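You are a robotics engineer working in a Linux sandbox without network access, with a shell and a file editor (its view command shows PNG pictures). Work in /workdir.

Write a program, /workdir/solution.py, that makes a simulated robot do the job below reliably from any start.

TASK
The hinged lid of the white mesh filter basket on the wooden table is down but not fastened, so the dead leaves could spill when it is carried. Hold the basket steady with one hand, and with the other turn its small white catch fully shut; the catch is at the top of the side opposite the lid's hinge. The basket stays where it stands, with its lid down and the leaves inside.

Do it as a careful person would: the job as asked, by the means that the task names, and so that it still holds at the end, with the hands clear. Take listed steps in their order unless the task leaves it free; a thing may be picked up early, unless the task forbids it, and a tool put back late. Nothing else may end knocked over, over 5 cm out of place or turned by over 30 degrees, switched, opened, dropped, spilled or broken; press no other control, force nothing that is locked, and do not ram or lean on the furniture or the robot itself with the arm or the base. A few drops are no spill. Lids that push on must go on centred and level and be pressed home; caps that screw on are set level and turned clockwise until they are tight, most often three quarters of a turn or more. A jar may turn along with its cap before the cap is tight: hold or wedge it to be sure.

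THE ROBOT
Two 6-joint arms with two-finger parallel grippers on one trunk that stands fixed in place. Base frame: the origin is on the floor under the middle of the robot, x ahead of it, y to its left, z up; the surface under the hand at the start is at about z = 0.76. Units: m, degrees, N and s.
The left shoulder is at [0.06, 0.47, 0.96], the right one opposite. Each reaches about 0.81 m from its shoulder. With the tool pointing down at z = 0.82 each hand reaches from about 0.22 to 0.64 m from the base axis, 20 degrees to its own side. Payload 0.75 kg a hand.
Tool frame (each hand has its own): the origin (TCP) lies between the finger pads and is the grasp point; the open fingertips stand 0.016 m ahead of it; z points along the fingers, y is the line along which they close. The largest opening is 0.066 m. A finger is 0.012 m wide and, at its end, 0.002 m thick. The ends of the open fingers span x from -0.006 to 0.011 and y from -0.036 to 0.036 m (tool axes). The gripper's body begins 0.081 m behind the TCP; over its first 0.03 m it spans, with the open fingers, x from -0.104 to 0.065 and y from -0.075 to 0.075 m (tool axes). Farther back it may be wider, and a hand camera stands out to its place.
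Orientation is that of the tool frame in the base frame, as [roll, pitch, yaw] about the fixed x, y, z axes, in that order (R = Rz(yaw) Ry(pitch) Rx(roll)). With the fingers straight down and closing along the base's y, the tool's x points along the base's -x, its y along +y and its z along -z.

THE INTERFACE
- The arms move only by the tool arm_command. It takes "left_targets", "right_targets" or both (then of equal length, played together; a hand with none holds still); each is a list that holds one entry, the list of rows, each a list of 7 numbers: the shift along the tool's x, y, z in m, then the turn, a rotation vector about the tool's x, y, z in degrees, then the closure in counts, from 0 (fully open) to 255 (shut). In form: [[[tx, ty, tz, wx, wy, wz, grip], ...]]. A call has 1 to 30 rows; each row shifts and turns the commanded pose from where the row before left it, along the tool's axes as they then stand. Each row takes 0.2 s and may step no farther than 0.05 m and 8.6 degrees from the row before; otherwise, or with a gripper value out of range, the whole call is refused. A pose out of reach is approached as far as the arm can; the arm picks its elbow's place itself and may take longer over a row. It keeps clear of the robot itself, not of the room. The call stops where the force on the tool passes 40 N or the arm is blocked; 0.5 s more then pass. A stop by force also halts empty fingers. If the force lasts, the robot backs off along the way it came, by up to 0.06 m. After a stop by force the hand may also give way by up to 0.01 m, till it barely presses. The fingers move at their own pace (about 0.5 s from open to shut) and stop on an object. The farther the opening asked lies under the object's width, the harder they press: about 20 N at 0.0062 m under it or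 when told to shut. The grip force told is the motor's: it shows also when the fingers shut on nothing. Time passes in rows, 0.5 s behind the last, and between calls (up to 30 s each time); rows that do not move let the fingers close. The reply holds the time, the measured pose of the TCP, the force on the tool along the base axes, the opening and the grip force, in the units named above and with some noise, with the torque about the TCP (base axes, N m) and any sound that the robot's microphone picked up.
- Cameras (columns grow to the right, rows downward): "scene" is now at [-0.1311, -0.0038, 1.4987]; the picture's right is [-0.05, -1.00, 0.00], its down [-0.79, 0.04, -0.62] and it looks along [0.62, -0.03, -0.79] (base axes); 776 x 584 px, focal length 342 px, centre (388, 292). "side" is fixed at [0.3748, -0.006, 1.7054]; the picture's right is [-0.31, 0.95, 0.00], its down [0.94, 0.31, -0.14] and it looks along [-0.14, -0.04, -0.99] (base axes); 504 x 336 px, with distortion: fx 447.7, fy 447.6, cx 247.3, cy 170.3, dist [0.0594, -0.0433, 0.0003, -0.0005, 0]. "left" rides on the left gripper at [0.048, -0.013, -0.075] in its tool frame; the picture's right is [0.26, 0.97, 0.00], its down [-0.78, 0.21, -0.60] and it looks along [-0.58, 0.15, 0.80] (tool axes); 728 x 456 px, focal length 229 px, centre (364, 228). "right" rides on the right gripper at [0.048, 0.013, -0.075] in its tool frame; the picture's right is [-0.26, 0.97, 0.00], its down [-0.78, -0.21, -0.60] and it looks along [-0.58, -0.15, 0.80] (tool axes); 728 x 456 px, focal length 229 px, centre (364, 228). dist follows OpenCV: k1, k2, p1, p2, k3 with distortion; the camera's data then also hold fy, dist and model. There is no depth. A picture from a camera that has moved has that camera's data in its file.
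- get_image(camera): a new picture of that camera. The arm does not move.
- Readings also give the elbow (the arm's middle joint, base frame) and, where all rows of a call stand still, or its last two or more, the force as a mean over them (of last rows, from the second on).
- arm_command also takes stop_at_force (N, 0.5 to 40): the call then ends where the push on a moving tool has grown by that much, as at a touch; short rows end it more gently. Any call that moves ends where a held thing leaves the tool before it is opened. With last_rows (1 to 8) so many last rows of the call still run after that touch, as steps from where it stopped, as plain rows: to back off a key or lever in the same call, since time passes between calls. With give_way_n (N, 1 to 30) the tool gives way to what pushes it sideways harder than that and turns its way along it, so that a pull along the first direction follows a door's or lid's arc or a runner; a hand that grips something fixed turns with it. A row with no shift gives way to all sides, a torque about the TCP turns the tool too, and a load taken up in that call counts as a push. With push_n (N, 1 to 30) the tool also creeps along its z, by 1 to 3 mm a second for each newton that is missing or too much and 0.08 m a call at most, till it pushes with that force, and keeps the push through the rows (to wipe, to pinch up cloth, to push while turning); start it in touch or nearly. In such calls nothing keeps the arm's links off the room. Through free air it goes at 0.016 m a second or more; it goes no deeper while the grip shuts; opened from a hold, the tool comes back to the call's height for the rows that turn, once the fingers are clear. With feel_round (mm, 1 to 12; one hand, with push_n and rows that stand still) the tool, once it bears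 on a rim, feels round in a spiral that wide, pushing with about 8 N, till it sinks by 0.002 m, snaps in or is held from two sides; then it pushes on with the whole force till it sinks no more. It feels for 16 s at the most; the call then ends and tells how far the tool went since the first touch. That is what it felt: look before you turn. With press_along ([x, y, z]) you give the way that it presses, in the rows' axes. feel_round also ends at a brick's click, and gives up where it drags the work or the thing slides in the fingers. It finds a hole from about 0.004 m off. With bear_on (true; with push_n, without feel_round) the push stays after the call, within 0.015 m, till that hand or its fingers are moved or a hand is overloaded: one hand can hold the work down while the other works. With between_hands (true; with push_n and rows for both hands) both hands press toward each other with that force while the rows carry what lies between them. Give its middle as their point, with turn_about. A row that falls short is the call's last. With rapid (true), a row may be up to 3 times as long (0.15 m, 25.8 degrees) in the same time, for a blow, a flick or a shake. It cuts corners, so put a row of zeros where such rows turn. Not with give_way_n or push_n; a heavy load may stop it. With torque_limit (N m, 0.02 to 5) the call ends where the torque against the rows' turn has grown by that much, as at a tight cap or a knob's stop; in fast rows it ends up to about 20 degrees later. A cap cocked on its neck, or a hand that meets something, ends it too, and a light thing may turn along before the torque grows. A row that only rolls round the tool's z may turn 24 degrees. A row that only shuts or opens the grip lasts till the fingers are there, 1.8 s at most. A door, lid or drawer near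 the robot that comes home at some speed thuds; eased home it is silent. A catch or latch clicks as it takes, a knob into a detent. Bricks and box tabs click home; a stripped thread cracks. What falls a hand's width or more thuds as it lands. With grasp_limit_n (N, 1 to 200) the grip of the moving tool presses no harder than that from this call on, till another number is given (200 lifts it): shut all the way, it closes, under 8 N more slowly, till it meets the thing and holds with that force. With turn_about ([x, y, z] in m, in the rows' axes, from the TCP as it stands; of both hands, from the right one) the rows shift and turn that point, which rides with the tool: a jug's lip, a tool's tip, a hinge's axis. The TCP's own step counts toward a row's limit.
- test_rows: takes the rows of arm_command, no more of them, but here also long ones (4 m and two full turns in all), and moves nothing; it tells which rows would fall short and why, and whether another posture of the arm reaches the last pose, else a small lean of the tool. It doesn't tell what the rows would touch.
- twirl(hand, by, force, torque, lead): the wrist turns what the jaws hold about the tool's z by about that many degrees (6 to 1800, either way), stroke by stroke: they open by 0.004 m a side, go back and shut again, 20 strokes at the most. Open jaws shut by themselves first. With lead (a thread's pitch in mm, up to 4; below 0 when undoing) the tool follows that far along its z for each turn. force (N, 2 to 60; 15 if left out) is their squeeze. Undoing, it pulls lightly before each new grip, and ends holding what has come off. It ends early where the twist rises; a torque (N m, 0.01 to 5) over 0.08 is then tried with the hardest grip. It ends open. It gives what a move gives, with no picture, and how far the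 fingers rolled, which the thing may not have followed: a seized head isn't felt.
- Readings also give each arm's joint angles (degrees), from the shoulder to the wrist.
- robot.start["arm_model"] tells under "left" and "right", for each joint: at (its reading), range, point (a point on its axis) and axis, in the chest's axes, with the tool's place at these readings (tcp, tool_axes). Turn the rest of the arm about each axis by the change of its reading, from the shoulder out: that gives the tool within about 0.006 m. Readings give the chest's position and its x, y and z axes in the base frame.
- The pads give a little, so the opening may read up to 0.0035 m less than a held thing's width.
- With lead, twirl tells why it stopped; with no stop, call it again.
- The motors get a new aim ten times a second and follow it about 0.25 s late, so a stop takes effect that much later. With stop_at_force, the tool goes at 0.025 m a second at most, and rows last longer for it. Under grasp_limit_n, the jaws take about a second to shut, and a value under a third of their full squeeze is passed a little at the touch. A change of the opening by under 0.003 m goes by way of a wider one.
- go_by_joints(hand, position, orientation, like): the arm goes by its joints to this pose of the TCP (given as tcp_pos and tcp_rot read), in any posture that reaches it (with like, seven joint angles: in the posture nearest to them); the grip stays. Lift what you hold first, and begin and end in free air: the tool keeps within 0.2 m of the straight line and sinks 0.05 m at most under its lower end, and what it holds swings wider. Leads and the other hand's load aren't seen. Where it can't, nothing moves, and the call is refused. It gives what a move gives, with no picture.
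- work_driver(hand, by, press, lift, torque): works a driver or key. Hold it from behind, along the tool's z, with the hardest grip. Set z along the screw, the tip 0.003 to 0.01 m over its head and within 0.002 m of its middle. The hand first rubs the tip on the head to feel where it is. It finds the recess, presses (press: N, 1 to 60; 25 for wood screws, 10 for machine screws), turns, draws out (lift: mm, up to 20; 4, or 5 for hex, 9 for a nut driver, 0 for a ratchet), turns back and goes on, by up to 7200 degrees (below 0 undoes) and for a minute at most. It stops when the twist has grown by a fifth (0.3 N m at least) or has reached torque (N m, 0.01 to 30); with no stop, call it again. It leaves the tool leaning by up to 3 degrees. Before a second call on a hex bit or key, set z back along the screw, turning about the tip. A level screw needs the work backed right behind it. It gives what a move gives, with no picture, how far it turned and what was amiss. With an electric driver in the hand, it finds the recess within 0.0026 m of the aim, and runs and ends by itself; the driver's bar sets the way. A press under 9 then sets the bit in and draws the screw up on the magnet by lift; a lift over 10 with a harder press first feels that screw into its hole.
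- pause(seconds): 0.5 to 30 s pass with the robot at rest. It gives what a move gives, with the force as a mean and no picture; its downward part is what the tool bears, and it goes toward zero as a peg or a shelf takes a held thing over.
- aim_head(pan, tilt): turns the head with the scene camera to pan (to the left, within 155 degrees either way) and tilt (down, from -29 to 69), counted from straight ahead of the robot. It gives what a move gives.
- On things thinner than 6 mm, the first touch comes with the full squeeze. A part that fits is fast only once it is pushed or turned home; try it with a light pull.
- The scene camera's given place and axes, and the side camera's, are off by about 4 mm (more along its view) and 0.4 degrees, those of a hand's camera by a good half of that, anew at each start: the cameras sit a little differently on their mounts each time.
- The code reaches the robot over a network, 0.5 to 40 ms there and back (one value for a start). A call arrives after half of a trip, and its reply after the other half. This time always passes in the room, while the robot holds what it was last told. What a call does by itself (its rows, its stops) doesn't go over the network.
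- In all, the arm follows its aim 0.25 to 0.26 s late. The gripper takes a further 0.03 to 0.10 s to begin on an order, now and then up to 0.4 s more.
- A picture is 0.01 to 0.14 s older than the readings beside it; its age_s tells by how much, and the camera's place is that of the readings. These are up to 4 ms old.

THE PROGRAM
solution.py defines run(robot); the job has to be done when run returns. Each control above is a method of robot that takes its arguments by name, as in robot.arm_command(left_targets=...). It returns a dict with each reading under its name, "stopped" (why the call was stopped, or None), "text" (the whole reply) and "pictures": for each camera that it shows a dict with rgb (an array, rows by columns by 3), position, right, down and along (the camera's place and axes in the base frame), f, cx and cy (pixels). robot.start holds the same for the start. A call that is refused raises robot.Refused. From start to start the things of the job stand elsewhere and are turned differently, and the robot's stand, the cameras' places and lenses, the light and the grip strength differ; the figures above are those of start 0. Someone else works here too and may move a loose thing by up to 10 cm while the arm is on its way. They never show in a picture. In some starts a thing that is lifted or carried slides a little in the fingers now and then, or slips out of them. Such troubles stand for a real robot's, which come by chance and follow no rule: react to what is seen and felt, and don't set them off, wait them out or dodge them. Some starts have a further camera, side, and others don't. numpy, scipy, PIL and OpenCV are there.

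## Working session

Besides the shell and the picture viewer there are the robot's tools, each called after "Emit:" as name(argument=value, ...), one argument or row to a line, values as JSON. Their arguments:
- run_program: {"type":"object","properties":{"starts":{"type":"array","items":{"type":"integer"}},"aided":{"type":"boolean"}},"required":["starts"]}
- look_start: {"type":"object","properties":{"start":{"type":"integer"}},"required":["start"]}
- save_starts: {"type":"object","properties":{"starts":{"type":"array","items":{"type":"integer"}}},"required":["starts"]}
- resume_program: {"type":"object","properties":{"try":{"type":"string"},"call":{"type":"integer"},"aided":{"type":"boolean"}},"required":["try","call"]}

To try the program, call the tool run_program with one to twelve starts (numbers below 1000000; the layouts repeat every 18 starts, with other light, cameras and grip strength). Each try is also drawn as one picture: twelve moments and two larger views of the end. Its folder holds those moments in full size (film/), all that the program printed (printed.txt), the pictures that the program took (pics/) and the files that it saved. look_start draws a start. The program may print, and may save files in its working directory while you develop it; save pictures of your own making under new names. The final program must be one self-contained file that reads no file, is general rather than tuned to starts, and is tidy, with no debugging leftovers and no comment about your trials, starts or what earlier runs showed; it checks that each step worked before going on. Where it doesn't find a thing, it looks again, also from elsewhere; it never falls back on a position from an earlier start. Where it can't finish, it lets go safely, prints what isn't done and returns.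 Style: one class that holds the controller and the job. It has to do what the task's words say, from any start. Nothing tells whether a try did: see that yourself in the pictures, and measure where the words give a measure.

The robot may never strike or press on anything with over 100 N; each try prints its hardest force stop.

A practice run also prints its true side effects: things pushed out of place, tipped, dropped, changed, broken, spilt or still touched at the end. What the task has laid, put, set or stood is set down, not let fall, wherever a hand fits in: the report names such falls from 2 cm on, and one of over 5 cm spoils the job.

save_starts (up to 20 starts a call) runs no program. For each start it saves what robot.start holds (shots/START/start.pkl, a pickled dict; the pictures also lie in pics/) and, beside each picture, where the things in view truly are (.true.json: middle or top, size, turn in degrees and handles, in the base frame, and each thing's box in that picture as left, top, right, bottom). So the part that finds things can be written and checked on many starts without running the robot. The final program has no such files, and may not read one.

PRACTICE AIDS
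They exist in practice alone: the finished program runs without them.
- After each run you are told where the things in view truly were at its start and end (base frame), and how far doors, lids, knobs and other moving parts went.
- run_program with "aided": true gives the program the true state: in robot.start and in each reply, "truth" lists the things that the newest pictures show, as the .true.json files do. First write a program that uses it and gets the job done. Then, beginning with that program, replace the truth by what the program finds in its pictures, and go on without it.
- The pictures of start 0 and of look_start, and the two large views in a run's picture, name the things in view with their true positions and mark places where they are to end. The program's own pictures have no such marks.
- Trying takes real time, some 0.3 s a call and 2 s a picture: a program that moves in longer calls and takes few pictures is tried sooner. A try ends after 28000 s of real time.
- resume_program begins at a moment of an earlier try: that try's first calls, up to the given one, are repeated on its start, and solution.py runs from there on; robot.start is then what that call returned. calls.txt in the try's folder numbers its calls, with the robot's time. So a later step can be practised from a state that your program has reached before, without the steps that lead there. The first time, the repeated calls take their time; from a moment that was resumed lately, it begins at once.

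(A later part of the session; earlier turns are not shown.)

Emit:
run_program(
  starts=[0],
  aided=true,
)

```text
start 0: the program ran to its end; ended at 98 s after 104 calls; force stops 0; side effects: basket lid is still touched; picture: runs/005_start0/film.png
truly, at the start (base frame, m): filter basket middle [0.363, -0.034, 0.839], turned 82.0 degrees; filter basket catch middle [0.366, 0.051, 0.921], turned to 0.0 degrees (shut 90.0, open 0.0); filter basket lid middle [0.361, -0.035, 0.91], turned to -0.0 degrees (shut 0.0, open 120.0); dead leaf middle [0.324, -0.063, 0.771], turned 122.0 degrees; dead leaf middle [0.389, -0.062, 0.771], turned 72.0 degrees; dead leaf middle [0.424, -0.07, 0.771], turned 102.0 degrees; dead leaf middle [0.312, 0.002, 0.771], turned 32.0 degrees; dead leaf middle [0.401, 0.002, 0.771], turned 94.0 degrees; dead leaf middle [0.435, -0.003, 0.771], turned 67.0 degrees; large o-ring middle [0.36, 0.43, 0.762], turned 90.0 degrees; rear right guide roller middle [0.587, -0.367, 0.788], turned to -0.0 degrees (shut 0.0, open 360.0); spray bottle trigger middle [0.403, 0.586, 0.985], turned to -0.0 degrees (shut 0.0, open 20.0); power switch middle [0.649, 0.372, 0.841], turned to -14.0 degrees (shut -14.0, open 14.0); control box middle [0.59, 0.45, 0.843], turned 90.0 degrees; small o-ring middle [0.42, 0.51, 0.762], turned 90.0 degrees
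truly, at the end (base frame, m): filter basket middle [0.369, -0.026, 0.839], turned 83.0 degrees; filter basket catch middle [0.37, 0.059, 0.921], turned to 0.0 degrees (shut 90.0, open 0.0); filter basket lid middle [0.367, -0.027, 0.91], turned to -0.0 degrees (shut 0.0, open 120.0); dead leaf middle [0.397, -0.054, 0.771], turned 73.0 degrees; dead leaf middle [0.432, -0.061, 0.771], turned 103.0 degrees; dead leaf middle [0.33, -0.056, 0.771], turned 123.0 degrees; dead leaf middle [0.407, 0.012, 0.771], turned 95.0 degrees; dead leaf middle [0.442, 0.008, 0.771], turned 68.0 degrees; dead leaf middle [0.317, 0.01, 0.771], turned 33.0 degrees; spray bottle trigger middle [0.403, 0.586, 0.985], turned to -0.0 degrees (shut 0.0, open 20.0); large o-ring middle [0.36, 0.43, 0.762], turned 90.0 degrees; rear right guide roller middle [0.587, -0.367, 0.788], turned to -0.0 degrees (shut 0.0, open 360.0); small o-ring middle [0.42, 0.51, 0.762], turned 90.0 degrees; spray bottle middle [0.39, 0.62, 0.895], turned 110.0 degrees; control box middle [0.59, 0.45, 0.843], turned 90.0 degrees; rear right wheel middle [0.672, -0.366, 0.835], turned to -0.0 degrees (shut 0.0, open 360.0)
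truly, parts that move: filter basket catch turns from 90 (shut) to 0 (open) degrees: 0 at the start, 0 to 0 on the way, 0 at the end; filter basket lid turns from 0 (shut) to 120 (open) degrees: -0 at the start, -0 to -0 on the way, -0 at the end; rear right guide roller turns from 0 (shut) to 360 (open) degrees: -0 at the start, -0 to -0 on the way, -0 at the end; spray bottle trigger turns from 0 (shut) to 20 (open) degrees: -0 at the start, -0 to -0 on the way, -0 at the end; power switch turns from -14 (shut) to 14 (open) degrees: -14 at the start, -14 to -14 on the way, -14 at the end; right hood latch turns from 90 (shut) to 0 (open) degrees: 0 at the start, 0 to 0 on the way, 0 at the end; cleaner hood turns from 0 (shut) to 100 (open) degrees: 80 at the start, 80 to 80 on the way, 80 at the end; rear right wheel turns from 0 (shut) to 360 (open) degrees: -0 at the start, -0 to -0 on the way, -0 at the end
 
down8 right 133 175 tip [-87.8 -40.    0.3] z [ 34.8 -17.5 -92.1] F [3.7, 4.4, 17.7] T [-0.5, 0.32, 0.06] w 0.0 15.0 seen [374.6  61.7 924.8] [([0.367, -0.029, 0.839], 83.0), ([0.369, 0.056, 0.921], 0.0)] None 
down9 right 128 175 tip [-87.8 -40.    0.3] z [ 35.1 -17.7 -91.9] F [1.2, 0.4, 19.7] T [-0.49, 0.32, 0.07] w 0.0 15.2 seen [374.6  61.8 925.1] [([0.367, -0.029, 0.839], 83.0), ([0.369, 0.056, 0.921], 0.0)] None 
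down10 right 123 168 tip [-87.9 -39.9   0.3] z [ 35.6 -18.1 -91.7] F [3.9, 2.9, 22.6] T [-0.56, 0.33, 0.04] w 0.0 14.9 seen [375.   62.4 924.8] [([0.367, -0.028, 0.839], 83.0), ([0.369, 0.057, 0.921], 0.0)] None 
down11 right 127 170 tip [-87.9 -39.9   0.4] z [ 36.1 -18.7 -91.3] F [3.4, 2.8, 23.0] T [-0.55, 0.34, 0.08] w 0.0 14.9 seen [376.   63.9 924.9] [([0.368, -0.027, 0.839], 83.0), ([0.37, 0.058, 0.921], 0.0)] None 
bar servo0 ok=True n=5 err=[ 0.  -0.1  0. ] right 331 351 tip [-125.9  -33.8   43.1] z [ 34.1  -5.5 -93.8] F [-3.3, -4.7, -2.1] T [-0.15, 0.34, 0.09] w 0.0657 0.0 seen [378.   64.8 926.4] [([0.368, -0.027, 0.839], 83.0), ([0.369, 0.058, 0.921], 0.0)] None 
bar servo0 ok=False n=6 err=[0.3 1.2 1.1] right 217 220 tip [-121.4  -35.1    9.2] z [ 34.5  -6.  -93.7] F [-7.6, -9.8, -3.5] T [0.31, -0.19, -0.09] w 0.0001 15.9 seen [378.7  63.  925.8] [([0.368, -0.027, 0.839], 83.0), ([0.369, 0.058, 0.921], 0.0)] None 
time: 98.1
left_tcp_pos: [0.2996, 0.3001, 1.0792]
left_tcp_rot: [-179.8, -0.2, 179.9]
left_ft_force: [0.8, -1.1, 0.8]
left_mean force: [0.84, -0.54, 0.04]
left_wrist_torque: [0.08, -0.03, -0.03]
left_gripper_width: 0.0662
left_finger_force: 0.0
left_joint angles: [35.1, -12.3, 0.0, 99.8, 0.3, 92.6, 35.0]
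left_elbow: [0.055, 0.4728, 1.2684]
right_tcp_pos: [0.4027, -0.0607, 0.9295]
right_tcp_rot: [-180.0, 24.2, -105.8]
right_ft_force: [3.7, 1.9, 10.0]
right_mean force: [3.06, 1.99, 8.74]
right_still pressing with: 6
right_wrist_torque: [-0.26, 0.22, 0.07]
right_gripper_width: 0.0001
right_finger_force: 15.5
right_joint angles: [45.9, 24.1, 0.0, 84.9, 14.5, 50.4, -35.6]
right_elbow: [0.1844, -0.3411, 1.2111]
right joints allow a turn about the tool's z of: [210.0, -140.0]
chest position: [-0.0002, 0.0001, 0.96]
chest axes: [[1.0, 0.0, 0.0001], [0.0, 1.0, 0.0], [-0.0001, 0.0, 1.0]]
head pan, tilt: [-2.9, 51.9]
bear right 183 205 tip [-119.   -35.9   -6.2] z [ 36.5  -7.7 -92.8] F [3.7, 1.9, 10.0] T [-0.26, 0.22, 0.07] w 0.0001 15.5 seen [379.5  64.  925.7] [([0.369, -0.026, 0.839], 83.0), ([0.37, 0.059, 0.921], 0.0)] None
```

```bash
cd /workdir; cat runs/005*/printed.txt | cut -c1-300
```

```text
scene 490 493 [360.5  48.7 916.5]
window servo0 ok=True n=2 err=[0.4 0.1 0.2] right 230 267 tip [-131.1  -31.2   41.3] z [ 27.1 -13.  -95.4] F [-6.9, -8.8, -4.4] T [0.35, -0.21, -0.01] w 0.0 15.1 seen [373.3  58.3 926.7] [([0.363, -0.034, 0.839], 82.0), ([0.366, 0.051, 0.921], 0.0)] None 
window servo0 ok=True n=3 err=[-0.  -0.3 -0.2] right 173 192 tip [-123.2  -35.1    7.8] z [ 30.6 -14.5 -94.1] F [-6.0, -9.2, -2.1] T [-0.16, 0.24, -0.02] w 0.0 15.2 seen [373.7  56.4 926.9] [([0.363, -0.034, 0.839], 82.0), ([0.366, 0.051, 0.921], 0.0)] None 
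window servo1 ok=False n=6 err=[-1.8 -1.1 -1.6] right 174 191 tip [-125.7  -33.5    6.5] z [ 30.2 -13.8 -94.3] F [-8.1, -8.7, -3.6] T [0.18, -0.31, -0.02] w 0.0 14.2 seen [373.6  56.2 926.8] [([0.363, -0.034, 0.839], 82.0), ([0.366, 0.051, 0.921], 0.0)] None 
down0 right 174 192 tip [-125.3  -33.8    7.1] z [ 30.2 -13.6 -94.3] F [-6.3, -5.5, -0.4] T [-0.34, 0.19, 0.05] w 0.0 14.8 seen [373.7  56.2 926.9] [([0.363, -0.034, 0.839], 82.0), ([0.366, 0.051, 0.921], 0.0)] None 
down1 right 177 201 tip [-124.   -35.1    7.7] z [ 30.6 -13.9 -94.2] F [0.1, -0.1, 3.8] T [-0.33, 0.19, 0.11] w 0.0 15.4 seen [374.1  56.3 926.8] [([0.363, -0.034, 0.839], 82.0), ([0.366, 0.051, 0.921], 0.0)] None 
down2 right 170 193 tip [-123.5  -35.7    7.2] z [ 30.8 -14.  -94.1] F [1.8, 2.2, 5.4] T [-0.37, 0.15, 0.08] w 0.0 14.8 seen [373.6  56.5 926.7] [([0.363, -0.034, 0.839], 82.0), ([0.366, 0.051, 0.921], 0.0)] None 
down3 right 168 190 tip [-123.7  -35.6    5. ] z [ 31.  -14.2 -94. ] F [1.4, 1.7, 6.2] T [-0.35, 0.18, 0.07] w 0.0 15.0 seen [373.7  56.4 926.8] [([0.363, -0.034, 0.839], 82.0), ([0.366, 0.051, 0.921], 0.0)] None 
down4 right 156 187 tip [-123.2  -35.8    2.2] z [ 31.  -14.2 -94. ] F [2.0, 1.7, 6.3] T [-0.32, 0.22, 0.05] w 0.0 15.3 seen [373.5  56.2 926.4] [([0.363, -0.034, 0.839], 82.0), ([0.366, 0.051, 0.921], 0.0)] None 
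down5 right 153 183 tip [-123.5  -35.7   -0.8] z [ 31.1 -14.1 -94. ] F [0.8, 2.0, 5.7] T [-0.34, 0.19, 0.04] w 0.0 14.9 seen [373.8  56.  926.5] [([0.363, -0.034, 0.839], 82.0), ([0.366, 0.051, 0.921], 0.0)] None 
down6 right 134 178 tip [-123.6  -35.4   -4. ] z [ 31.2 -14.1 -94. ] F [1.7, 1.8, 6.3] T [-0.34, 0.19, 0.07] w 0.0 15.2 seen [373.9  55.7 926.2] [([0.363, -0.034, 0.839], 82.0), ([0.366, 0.051, 0.921], 0.0)] None 
down7 right 134 174 tip [-123.2  -35.7   -6.3] z [ 31.2 -14.  -94. ] F [3.7, 3.9, 11.2] T [-0.46, 0.3, 0.05] w 0.0 15.6 seen [374.3  55.9 926.5] [([0.363, -0.034, 0.839], 82.0), ([0.366, 0.051, 0.921], 0.0)] None 
down8 right 139 173 tip [-123.   -35.7   -6.3] z [ 31.8 -14.3 -93.7] F [2.9, 4.1, 12.9] T [-0.43, 0.32, 0.07] w 0.0 15.4 seen [374.6  56.4 926.6] [([0.364, -0.033, 0.839], 82.0), ([0.366, 0.052, 0.921], -0.0)] None 
down9 right 139 175 tip [-123.   -35.4   -6.3] z [ 32.3 -14.8 -93.5] F [3.7, 2.8, 14.7] T [-0.46, 0.36, 0.06] w 0.0 14.9 seen [374.9  57.  926.4] [([0.364, -0.033, 0.839], 82.0), ([0.366, 0.052, 0.921], -0.0)] None 
down10 right 129 173 tip [-122.9  -35.3   -6.3] z [ 32.8 -15.3 -93.2] F [4.0, 4.3, 16.9] T [-0.5, 0.34, 0.06] w 0.0 15.0 seen [375.3  57.8 926.2] [([0.364, -0.032, 0.839], 82.0), ([0.367, 0.053, 0.921], 0.0)] None 
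down11 right 135 175 tip [-122.9  -35.2   -6.3] z [ 33.1 -15.6 -93.1] F [4.1, 2.0, 17.9] T [-0.48, 0.38, 0.03] w 0.0 15.3 seen [375.7  58.2 926.7] [([0.365, -0.031, 0.839], 82.0), ([0.367, 0.053, 0.921], -0.0)] None 
bar servo0 ok=True n=4 err=[-0.3 -0.1  0.4] right 201 217 tip [-89.8 -43.3  47.3] z [ 31.3 -15.8 -93.7] F [-8.9, -10.5, -5.9] T [0.3, -0.14, -0.05] w 0.0 14.9 seen [371.9  61.  925.3] [([0.364, -0.033, 0.839], 82.0), ([0.367, 0.052, 0.921], 0.0)] None 
bar servo0 ok=True n=1 err=[-0.1 -0.  -0.1] right 160 183 tip [-84.8 -39.9   7.8] z [ 33.1 -15.1 -93.1] F [3.0, 2.9, 4.9] T [-0.34, 0.16, 0.1] w 0.0 15.0 seen [372.4  58.6 924.7] [([0.364, -0.033, 0.839], 82.0), ([0.367, 0.052, 0.921], 0.0)] None 
bar servo1 ok=True n=4 err=[-0.1  0.4 -0.4] right 160 179 tip [-87.1 -40.2   7.3] z [ 32.  -14.8 -93.6] F [3.9, 6.3, 4.3] T [-0.22, 0.12, 0.08] w 0.0 15.2 seen [372.7  58.5 925. ] [([0.364, -0.033, 0.839], 82.0), ([0.367, 0.052, 0.921], 0.0)] None 
down0 right 158 179 tip [-87.7 -39.8   4.6] z [ 32.  -14.9 -93.6] F [1.1, 0.8, 3.8] T [-0.34, 0.21, 0.04] w 0.0 15.3 seen [372.7  58.5 924.8] [([0.364, -0.033, 0.839], 82.0), ([0.367, 0.052, 0.921], 0.0)] None 
down1 right 155 180 tip [-87.4 -40.2   3.4] z [ 32.2 -15.  -93.5] F [3.2, 4.7, 5.4] T [-0.36, 0.17, 0.05] w 0.0 15.7 seen [372.7  58.4 924.6] [([0.364, -0.033, 0.839], 82.0), ([0.367, 0.052, 0.921], 0.0)] None 
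down2 right 155 182 tip [-86.9 -40.5   2.4] z [ 32.6 -15.4 -93.3] F [1.9, 3.1, 6.1] T [-0.32, 0.21, 0.07] w 0.0 14.7 seen [372.8  58.  924.8] [([0.364, -0.033, 0.839], 82.0), ([0.367, 0.052, 0.921], 0.0)] None 
down3 right 145 181 tip [-87.2 -40.2   0.5] z [ 32.5 -15.3 -93.3] F [3.2, 4.3, 8.0] T [-0.43, 0.22, 0.07] w 0.0 15.0 seen [373.   58.3 924.5] [([0.364, -0.033, 0.839], 82.0), ([0.367, 0.052, 0.921], 0.0)] None 
down4 right 140 176 tip [-87.6 -40.1   0.3] z [ 33.1 -15.8 -93. ] F [4.1, 4.5, 10.8] T [-0.47, 0.27, 0.08] w 0.0 15.1 seen [373.4  59.3 924.7] [([0.365, -0.031, 0.839], 82.0), ([0.367, 0.053, 0.921], 0.0)] None 
down5 right 138 168 tip [-87.8 -40.1   0.3] z [ 33.6 -16.3 -92.8] F [5.2, 5.0, 13.2] T [-0.42, 0.32, 0.04] w 0.0 14.6 seen [373.7  60.3 924.7] [([0.366, -0.03, 0.839], 82.0), ([0.368, 0.054, 0.921], 0.0)] None 
down6 right 139 171 tip [-87.8 -40.    0.3] z [ 34.  -16.7 -92.6] F [6.0, 6.3, 15.1] T [-0.5, 0.27, 0.09] w 0.0 14.6 seen [373.9  60.9 924.9] [([0.366, -0.03, 0.839], 83.0), ([0.368, 0.055, 0.921], 0.0)] None 
down7 right 140 165 tip [-87.8 -40.    0.3] z [ 34.4 -17.  -92.3] F [4.6, 5.5, 17.7] T [-0.51, 0.3, 0.06] w 0.0 15.1 seen [374.   60.6 924.7] [([0.366, -0.03, 0.839], 83.0), ([0.368, 0.055, 0.921], 0.0)] None 
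down8 right 133 175 tip [-87.8 -40.    0.3] z [ 34.8 -17.5 -92.1] F [3.7, 4.4, 17.7] T [-0.5, 0.32, 0.06] w 0.0 15.0 seen [374.6  61.7 924.8] [([0.367, -0.029, 0.839], 83.0), ([0.369, 0.056, 0.921], 0.0)] None 
down9 right 128 175 tip [-87.8 -40.    0.3] z [ 35.1 -17.7 -91.9] F [1.2, 0.4, 19.7] T [-0.49, 0.32, 0.07] w 0.0 15.2 seen [374.6  61.8 925.1] [([0.367, -0.029, 0.839], 83.0), ([0.369, 0.056, 0.921], 0.0)] None 
down10 right 123 168 tip [-87.9 -39.9   0.3] z [ 35.6 -18.1 -91.7] F [3.9, 2.9, 22.6] T [-0.56, 0.33, 0.04] w 0.0 14.9 seen [375.   62.4 924.8] [([0.367, -0.028, 0.839], 83.0), ([0.369, 0.057, 0.921], 0.0)] None 
down11 right 127 170 tip [-87.9 -39.9   0.4] z [ 36.1 -18.7 -91.3] F [3.4, 2.8, 23.0] T [-0.55, 0.34, 0.08] w 0.0 14.9 seen [376.   63.9 924.9] [([0.368, -0.027, 0.839], 83.0), ([0.37, 0.058, 0.921], 0.0)] None 
bar servo0 ok=True n=5 err=[ 0.  -0.1  0. ] right 331 351 tip [-125.9  -33.8   43.1] z [ 34.1  -5.5 -93.8] F [-3.3, -4.7, -2.1] T [-0.15, 0.34, 0.09] w 0.0657 0.0 seen [378.   64.8 926.4] [([0.368, -0.027, 0.839], 83.0), ([0.369, 0.058, 0.921], 0.0)] None 
bar servo0 ok=False n=6 err=[0.3 1.2 1.1] right 217 220 tip [-121.4  -35.1    9.2] z [ 34.5  -6.  -93.7] F [-7.6, -9.8, -3.5] T [0.31, -0.19, -0.09] w 0.0001 15.9 seen [378.7  63.  925.8] [([0.368, -0.027, 0.839], 83.0), ([0.369, 0.058, 0.921], 0.0)] None 
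time: 98.1
left_tcp_pos: [0.2996, 0.3001, 1.0792]
left_tcp_rot: [-179.8, -0.2, 179.9]
left_ft_force: [0.8, -1.1, 0.8]
left_mean force: [0.84, -0.54, 0.04]
left_wrist_torque: [0.08, -0.03, -0.03]
left_gripper_width: 0.0662
left_finger_force: 0.0
left_joint angles: [35.1, -12.3, 0.0, 99.8, 0.3, 92.6, 35.0]
left_elbow: [0.055, 0.4728, 1.2684]
right_tcp_pos: [0.4027, -0.0607, 0.9295]
right_tcp_rot: [-180.0, 24.2, -105.8]
right_ft_force: [3.7, 1.9, 10.0]
right_mean force: [3.06, 1.99, 8.74]
right_still pressing with: 6
right_wrist_torque: [-0.26, 0.22, 0.07]
right_gripper_width: 0.0001
right_finger_force: 15.5
right_joint angles: [45.9, 24.1, 0.0, 84.9, 14.5, 50.4, -35.6]
right_elbow: [0.1844, -0.3411, 1.2111]
right joints allow a turn about the tool's z of: [210.0, -140.0]
chest position: [-0.0002, 0.0001, 0.96]
chest axes: [[1.0, 0.0, 0.0001], [0.0, 1.0, 0.0], [-0.0001, 0.0, 1.0]]
head pan, tilt: [-2.9, 51.9]
bear right 183 205 tip [-119.   -35.9   -6.2] z [ 36.5  -7.7 -92.8] F [3.7, 1.9, 10.0] T [-0.26, 0.22, 0.07] w 0.0001 15.5 seen [379.5  64.  925.7] [([0.369, -0.026, 0.839], 83.0), ([0.37, 0.059, 0.921], 0.0)] None 
```

```bash
cd /workdir && cat core.py
```

```text
import cv2
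import numpy as np
from scipy.ndimage import map_coordinates
from scipy.spatial.transform import Rotation

MM = 0.001
HANDS = ("left", "right")

UPPER_ARM, FOREARM, HAND_LENGTH = 0.306, 0.300, 0.200
SHOULDER = {"left": np.array([0.06, 0.47, 0.96]), "right": np.array([0.06, -0.47, 0.96])}
LAG_RISING = np.array([0.12, 0.70, 0.28, 0.1, 0.15, 0.1])
LAG_FALLING = np.array([0.12, 1.20, 0.35, 0.1, 0.20, 0.1])
FULL_OPENING = 0.066
TIP = np.array([3.7, 0.0, 14.8]) * MM
FINGER_EDGES = [((-1.1, 0.0, 14.8), (8.5, 0.0, 14.8), 0.2, 0.8, 8),
                ((-19.1, 5.0, -35.0), (-1.1, 0.0, 14.8), 0.0, 0.94, 24),
                ((8.5, 2.6, 14.8), (13.6, 13.2, -10.0), 0.08, 1.0, 16)]

LID_HEIGHT = 0.9165
LID_MIDDLE = np.array([-87.0, 3.0, 0.0]) * MM
LID_EDGES = [
    ((-166.0, 108.7), (-166.2, -86.3), 0.0, [(.02, .08), (.24, .72), (.86, .97)]),
    ((-158.4, -86.3), (-158.7, 108.7), 0.0, [(.14, .38), (.62, .86)]),
    ((-7.2, -106.3), (-11.3, 107.7), 0.0, [(.02, .42), (.63, .66), (.87, .98)]),
    ((-19.0, 107.7), (-14.7, -106.3), 0.0, [(.14, .40), (.60, .87)]),
    ((-11.2, 107.2), (-166.7, 108.0), 0.0, [(.03, .97)]),
    ((-166.7, 100.0), (-11.2, 98.9), 0.0, [(.17, .36), (.64, .83)]),
    ((-166.7, -86.1), (-7.2, -107.3), 0.0, [(.03, .42), (.58, .86)]),
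    ((-7.2, -99.1), (-166.7, -78.6), 0.0, [(.17, .36), (.64, .83)]),
    ((-93.4, 103.7), (-91.4, -90.3), -2.0, [(.11, .40), (.60, .89)]),
    ((-82.0, -90.3), (-84.1, 103.7), -2.0, [(.11, .40), (.60, .89)]),
    ((-12.7, 4.9), (-162.7, 14.7), -2.0, [(.14, .36), (.64, .86)]),
    ((-162.7, 6.4), (-12.7, -4.4), -2.0, [(.14, .36), (.64, .86)]),
    ((2.6, 41.7), (1.9, 72.7), -0.7, [(.1, .9)]),
    ((-8.7, 39.4), (2.3, 42.4), -0.7, [(.25, .8)]),
    ((1.8, 72.5), (-8.7, 75.9), -0.7, [(.2, .75)]),
]
POSTS = [(-87.4, -101.9), (-18.9, -111.2)]
POST_RADIUS, POST_TOP = 5.9, -0.7


def turn(axes, angles):
    return frame(Rotation.from_euler(axes, angles, degrees=True).as_matrix())


def frame(axes=None, origin=(0, 0, 0)):
    pose = np.eye(4)
    pose[:3, 3] = origin
    if axes is not None:
        pose[:3, :3] = axes
    return pose


def shift(*origin):
    return frame(origin=np.ravel(origin))


def place(pose, points):
    return np.asarray(points) @ pose[:3, :3].T + pose[:3, 3]


def rotvec(pose):
    return Rotation.from_matrix(pose[:3, :3]).as_rotvec()


def twist(six):
    return frame(Rotation.from_rotvec(six[:3]).as_matrix(), six[3:])


inv = np.linalg.inv


class GiveUp(Exception):
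    pass


class Job:
    def __init__(self, robot):
        self.robot = robot
        self.state = robot.start
        self.aim = {hand: self.tool(hand) for hand in HANDS}
        self.grip = {hand: 0 for hand in HANDS}
        self.mount = {hand: inv(self.tool(hand)) @ self.camera(robot.start["pictures"][hand]) for hand in HANDS}
        self.lid = self.lid_outline()
        self.basket = None
        self.seen = {}

    # ---- arms
    def tool(self, hand):
        return shift(self.state[hand + "_tcp_pos"]) @ turn("xyz", self.state[hand + "_tcp_rot"])

    @staticmethod
    def joints(hand, pose):
        wrist = pose[:3, 3] - HAND_LENGTH * pose[:3, 2] - SHOULDER[hand]
        bend = np.arccos(np.clip((wrist @ wrist - UPPER_ARM ** 2 - FOREARM ** 2) / (2 * UPPER_ARM * FOREARM), -1, 1))
        waist = np.arctan2(wrist[1], wrist[0])
        lean = (np.arctan2(np.hypot(*wrist[:2]), wrist[2])
                - np.arctan2(FOREARM * np.sin(bend), UPPER_ARM + FOREARM * np.cos(bend)))
        forearm = Rotation.from_euler("ZY", [waist, lean + bend])
        return np.degrees([waist, lean, bend, *(forearm.inv() * Rotation.from_matrix(pose[:3, :3])).as_euler("ZYZ")])

    @staticmethod
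    def pose_of(hand, joints):
        return (shift(SHOULDER[hand]) @ turn("ZY", joints[:2]) @ shift(0, 0, UPPER_ARM) @ turn("y", joints[2])
                @ shift(0, 0, FOREARM) @ turn("ZYZ", joints[3:]) @ shift(0, 0, HAND_LENGTH))

    @staticmethod
    def rows(start, poses, grip):
        rows = []
        for pose in poses:
            step = inv(start) @ pose
            rows.append([*map(float, step[:3, 3]), *map(float, np.degrees(rotvec(step))), grip])
            start = pose
        return rows

    def play(self, hand, poses, **options):
        for first in range(0, len(poses), 30):
            part = poses[first:first + 30]
            rows = self.rows(self.aim[hand], part, self.grip[hand])
            self.state = self.robot.arm_command(**{hand + "_targets": [rows]}, **options)
            self.aim[hand] = part[-1]
            if self.state["stopped"]:
                self.aim[hand] = self.tool(hand)
                return False
        return True

    @staticmethod
    def line(start, goal, step=0.025, angle=7.0, least=1):
        spin = rotvec(inv(start) @ goal)
        way = goal[:3, 3] - start[:3, 3]
        count = int(max(least, np.ceil(np.linalg.norm(way) / step), np.ceil(np.degrees(np.linalg.norm(spin)) / angle)))
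        return [shift(way * s) @ start @ twist(np.r_[spin * s, 0, 0, 0]) for s in np.arange(1, count + 1) / count]

    def move(self, hand, goal, step=0.025, angle=7.0, least=1, **options):
        return self.play(hand, self.line(self.aim[hand], goal, step, angle, least), **options)

    def swing(self, hand, goal):
        start, end = self.joints(hand, self.aim[hand]), self.joints(hand, goal)
        count = 2
        while True:
            poses = [self.pose_of(hand, start + (end - start) * s) for s in np.arange(1, count + 1) / count]
            rows = np.array(self.rows(self.aim[hand], poses, 0))
            if np.linalg.norm(rows[:, :3], axis=1).max() < 0.03 and np.linalg.norm(rows[:, 3:6], axis=1).max() < 8:
                return self.play(hand, poses)
            count += 2

    def set_grip(self, hand, opening, **options):
        self.grip[hand] = int(round(255 * (1 - opening / FULL_OPENING)))
        return self.play(hand, [self.aim[hand]], **options)

    def settle(self, hand, goal, tolerance=0.6 * MM, tries=6):
        goal_tip = place(goal, TIP)
        extra = np.zeros(6)
        for _ in range(tries):
            now = self.joints(hand, self.tool(hand))
            miss = np.linalg.norm(place(self.tool(hand), TIP) - goal_tip)
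            skew = np.degrees(np.linalg.norm(rotvec(inv(self.tool(hand)) @ goal)))
            if miss < tolerance and skew < 2.5:
                return True
            want = self.joints(hand, goal)
            if abs(want[1] - now[1]) < 0.6:
                want[1] = now[1]
                for _ in range(2):
                    tip = place(self.pose_of(hand, want), TIP)
                    slopes = [place(self.pose_of(hand, want + 0.1 * np.eye(6)[j]), TIP) - tip for j in (0, 2, 4)]
                    want[[0, 2, 4]] += 0.1 * np.linalg.lstsq(np.transpose(slopes), goal_tip - tip, rcond=0.05)[0]
            way = want - now
            held = self.joints(hand, self.aim[hand]) - now
            moving = np.abs(way) > 0.04
            lag = np.where(way > 0, LAG_RISING, -LAG_FALLING)
            lag = np.where(held * way > 0, np.sign(way) * np.clip(np.abs(held), 0.8 * np.abs(lag), 2.5 * np.abs(lag)), lag)
            order = np.where(moving, want + lag, now + 0.5 * held)
            if not self.move(hand, self.pose_of(hand, order), step=0.006, angle=3, least=3):
                return False
            self.log.append((now, want, order, self.joints(hand, self.tool(hand))))
        return np.linalg.norm(place(self.tool(hand), TIP) - goal_tip) < 2 * tolerance

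    # ---- pictures
    @staticmethod
    def camera(picture):
        axes = np.transpose([picture["right"], picture["down"], picture["along"]])
        return frame(Rotation.from_matrix(axes).as_matrix(), picture["position"])

    @staticmethod
    def prepare(picture):
        rgb = np.asarray(picture["rgb"])
        picture = dict(picture)
        picture["white"] = cv2.GaussianBlur(rgb.min(2).astype(np.float32), (0, 0), 0.7)
        picture["light"] = cv2.GaussianBlur(rgb.max(2).astype(np.float32), (0, 0), 0.7)
        dark = cv2.morphologyEx((picture["light"] < 50).astype(np.uint8), cv2.MORPH_OPEN, np.ones((9, 9)))
        picture["clear"] = 1 - cv2.dilate(dark, np.ones((7, 7)))
        return picture

    def snap(self, name):
        return self.prepare(self.robot.get_image(camera=name)["pictures"][name])

    @staticmethod
    def pixels(picture, pose, points):
        points = place(pose, points)
        centre = np.array([picture["cx"], picture["cy"]]) - 0.5
        return picture["f"] * points[..., :2] / np.maximum(points[..., 2:], 0.005) + centre

    @staticmethod
    def lid_outline():
        points, tangents = [], []
        for start, end, height, spans in LID_EDGES:
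            start, end = np.array([*start, height]), np.array([*end, height])
            length = np.linalg.norm(end - start)
            for low, high in spans:
                for s in np.linspace(low, high, max(2, int((high - low) * length / 2.5))):
                    points.append(start + s * (end - start))
                    tangents.append((end - start) / length)
        for x, y in POSTS:
            for a in np.radians(np.arange(143, 390, 30)):
                points.append([x + POST_RADIUS * np.cos(a), y + POST_RADIUS * np.sin(a), POST_TOP])
                tangents.append([-np.sin(a), np.cos(a), 0])
        return np.array(points) * MM, np.array(tangents)

    def edges(self, picture, pose, outline, reach, dark=False):
        points, tangents = outline
        at = self.pixels(picture, pose, points)
        along = self.pixels(picture, pose, points + MM * tangents) - at
        normals = np.c_[-along[:, 1], along[:, 0]] / (np.linalg.norm(along, axis=1, keepdims=True) + 1e-9)
        steps = np.arange(-reach - 2, reach + 2.01, 0.5)
        grid = at[:, None] + steps[None, :, None] * normals[:, None]
        image = picture["light" if dark else "white"]
        profile = map_coordinates(image, [grid[..., 1], grid[..., 0]], order=1, mode="nearest")
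        inner, outer = profile[:, :-4], profile[:, 4:]
        if dark:
            drop = outer - inner
            merit = drop / (inner + 10) ** 2 * (outer > 60)
        else:
            drop = inner - outer
            merit = drop * (inner / inner.max(1, keepdims=True).clip(1)) ** 3
        row = np.arange(len(at))
        best = merit[:, 1:-1].argmax(1) + 1
        for _ in range(3):
            best = (best + np.argmax([drop[row, best + k] for k in (-1, 0, 1)], 0) - 1).clip(1, drop.shape[1] - 2)
        before, peak, after = (drop[row, best + k] for k in (-1, 0, 1))
        offset = steps[best + 2] + 0.5 * np.clip(0.5 * (before - after) / np.minimum(before - 2 * peak + after, -1e-3), -1, 1)
        found = at + offset[:, None] * normals
        visible = self.visible(picture, at, masked=not dark)
        return found, normals, visible & (peak > 10) & (np.abs(offset) < reach), visible

    @staticmethod
    def visible(picture, at, masked=True):
        height, width = picture["clear"].shape
        inside = (at[:, 0] > 4) & (at[:, 0] < width - 5) & (at[:, 1] > 4) & (at[:, 1] < height - 5)
        if masked:
            inside &= picture["clear"][at[:, 1].clip(0, height - 1).astype(int), at[:, 0].clip(0, width - 1).astype(int)] > 0
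        return inside

    def fit(self, picture, pose, outline, reaches, slack, dark=False):
        points = outline[0]
        weight = 1 / np.repeat([np.radians(slack[0]), slack[1]], 3)
        change = np.zeros(6)
        for reach in reaches:
            found, normals, good, visible = self.edges(picture, pose @ twist(change), outline, reach, dark)

            def errors(six):
                return ((self.pixels(picture, pose @ twist(six), points) - found) * normals).sum(1)

            for _ in range(4):
                error = errors(change)
                slopes = np.transpose([(errors(change + 1e-5 * d) - error) / 1e-5 for d in np.eye(6)])
                trust = good / (1 + (error / max(0.4, reach / 4)) ** 2)
                normal = slopes.T @ (slopes * trust[:, None]) + np.diag(weight ** 2)
                change -= np.linalg.solve(normal, slopes.T @ (trust * error) + weight ** 2 * change)
        matched = good & (np.abs(errors(change)) < 1.0)
        self.debug = (picture, pose @ twist(change), points, matched, np.sqrt(np.diag(inv(normal))))
        return pose @ twist(change), int(matched.sum()), int(visible.sum())

    def finger_outline(self, opening):
        points, tangents = [], []
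        for side in (1, -1):
            for start, end, low, high, count in FINGER_EDGES:
                start, end = ((np.array(p) * MM + [0, opening / 2, 0]) * [1, side, 1] for p in (start, end))
                points += [start + s * (end - start) for s in np.linspace(low, high, count)]
                tangents += [-side * (end - start) / np.linalg.norm(end - start)] * count
        return np.array(points), np.array(tangents)

    def calibrate(self, hand, picture):
        outline = self.finger_outline(self.state[hand + "_gripper_width"])
        pose, matched, _ = self.fit(picture, inv(self.mount[hand]), outline, (24, 16, 10, 6, 3, 2), (0.1, 3 * MM), dark=True)
        self.mount[hand] = inv(pose)
        return matched

    def ridges(self, picture, pose, low, high, cell):
        x, y = np.meshgrid(np.arange(low[0], high[0], cell), np.arange(low[1], high[1], cell))
        at = self.pixels(picture, pose, np.stack([x, y, 0 * x], -1)).clip(-9, 4000).astype(np.float32)
        flat = cv2.GaussianBlur(cv2.remap(picture["white"], at, None, cv2.INTER_LINEAR), (0, 0), 0.8)
        clear = cv2.erode(cv2.remap(picture["clear"], at, None, cv2.INTER_NEAREST), np.ones((3, 3))).astype(np.float32)
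        mean = cv2.blur(flat * clear, (13, 13)) / (cv2.blur(clear, (13, 13)) + 1e-3)
        return np.clip(flat - mean, -40, 40) * clear

    def search(self, picture, pose, low, high, yaws):
        cell, half = 2 * MM, 0.15
        flat = self.ridges(picture, pose, np.array(low) - half, np.array(high) + half, cell)
        points, tangents = self.lid
        outward = np.cross(tangents, [0, 0, 1])
        hits = []
        for yaw in yaws:
            centred = turn("z", yaw) @ shift(-LID_MIDDLE)
            pattern = np.zeros((int(2 * half / cell),) * 2, np.float32)
            for offset, sign in ((-4 * MM, 1), (4 * MM, -1)):
                column, row = np.round((place(centred, points + offset * outward)[:, :2] + half) / cell).astype(int).T
                np.add.at(pattern, (row, column), sign)
            _, score, _, spot = cv2.minMaxLoc(cv2.matchTemplate(flat, pattern, cv2.TM_CCORR))
            hits.append((score, pose @ shift(*(np.array(low) + cell * np.array(spot)), 0) @ centred))
        return sorted(hits, key=lambda hit: -hit[0])

    def find_in_scene(self, picture):
        camera = self.camera(picture)
        hits = self.search(picture, inv(camera) @ shift(0, 0, LID_HEIGHT), (0.15, -0.45), (0.85, 0.45), range(0, 360, 3))
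        fits = [self.fit(picture, pose, self.lid, (3, 2, 2, 2), (0.4, 5 * MM)) for _, pose in hits[:8]]
        pose, matched, visible = max(fits, key=lambda fit: fit[1])
        self.fits = [f[1] for f in fits]
        return camera @ pose, matched, visible

    def find_near(self, picture, guess, span):
        middle = guess @ shift(LID_MIDDLE)
        hits = [hit for lift in (-0.012, 0, 0.012)
                for hit in self.search(picture, middle @ shift(0, 0, lift), (-span, -span), (span, span), range(-9, 10, 3))[:2]]
        fits = [self.fit(picture, pose, self.lid, (9, 7, 5, 4, 3, 2, 2), (3, 0.015)) for _, pose in hits]
        self.fits = [f[1] for f in fits]
        pose = max(fits, key=lambda fit: fit[1])[0]
        return self.fit(picture, pose, self.lid, (2, 2), (3, 0.015))
```

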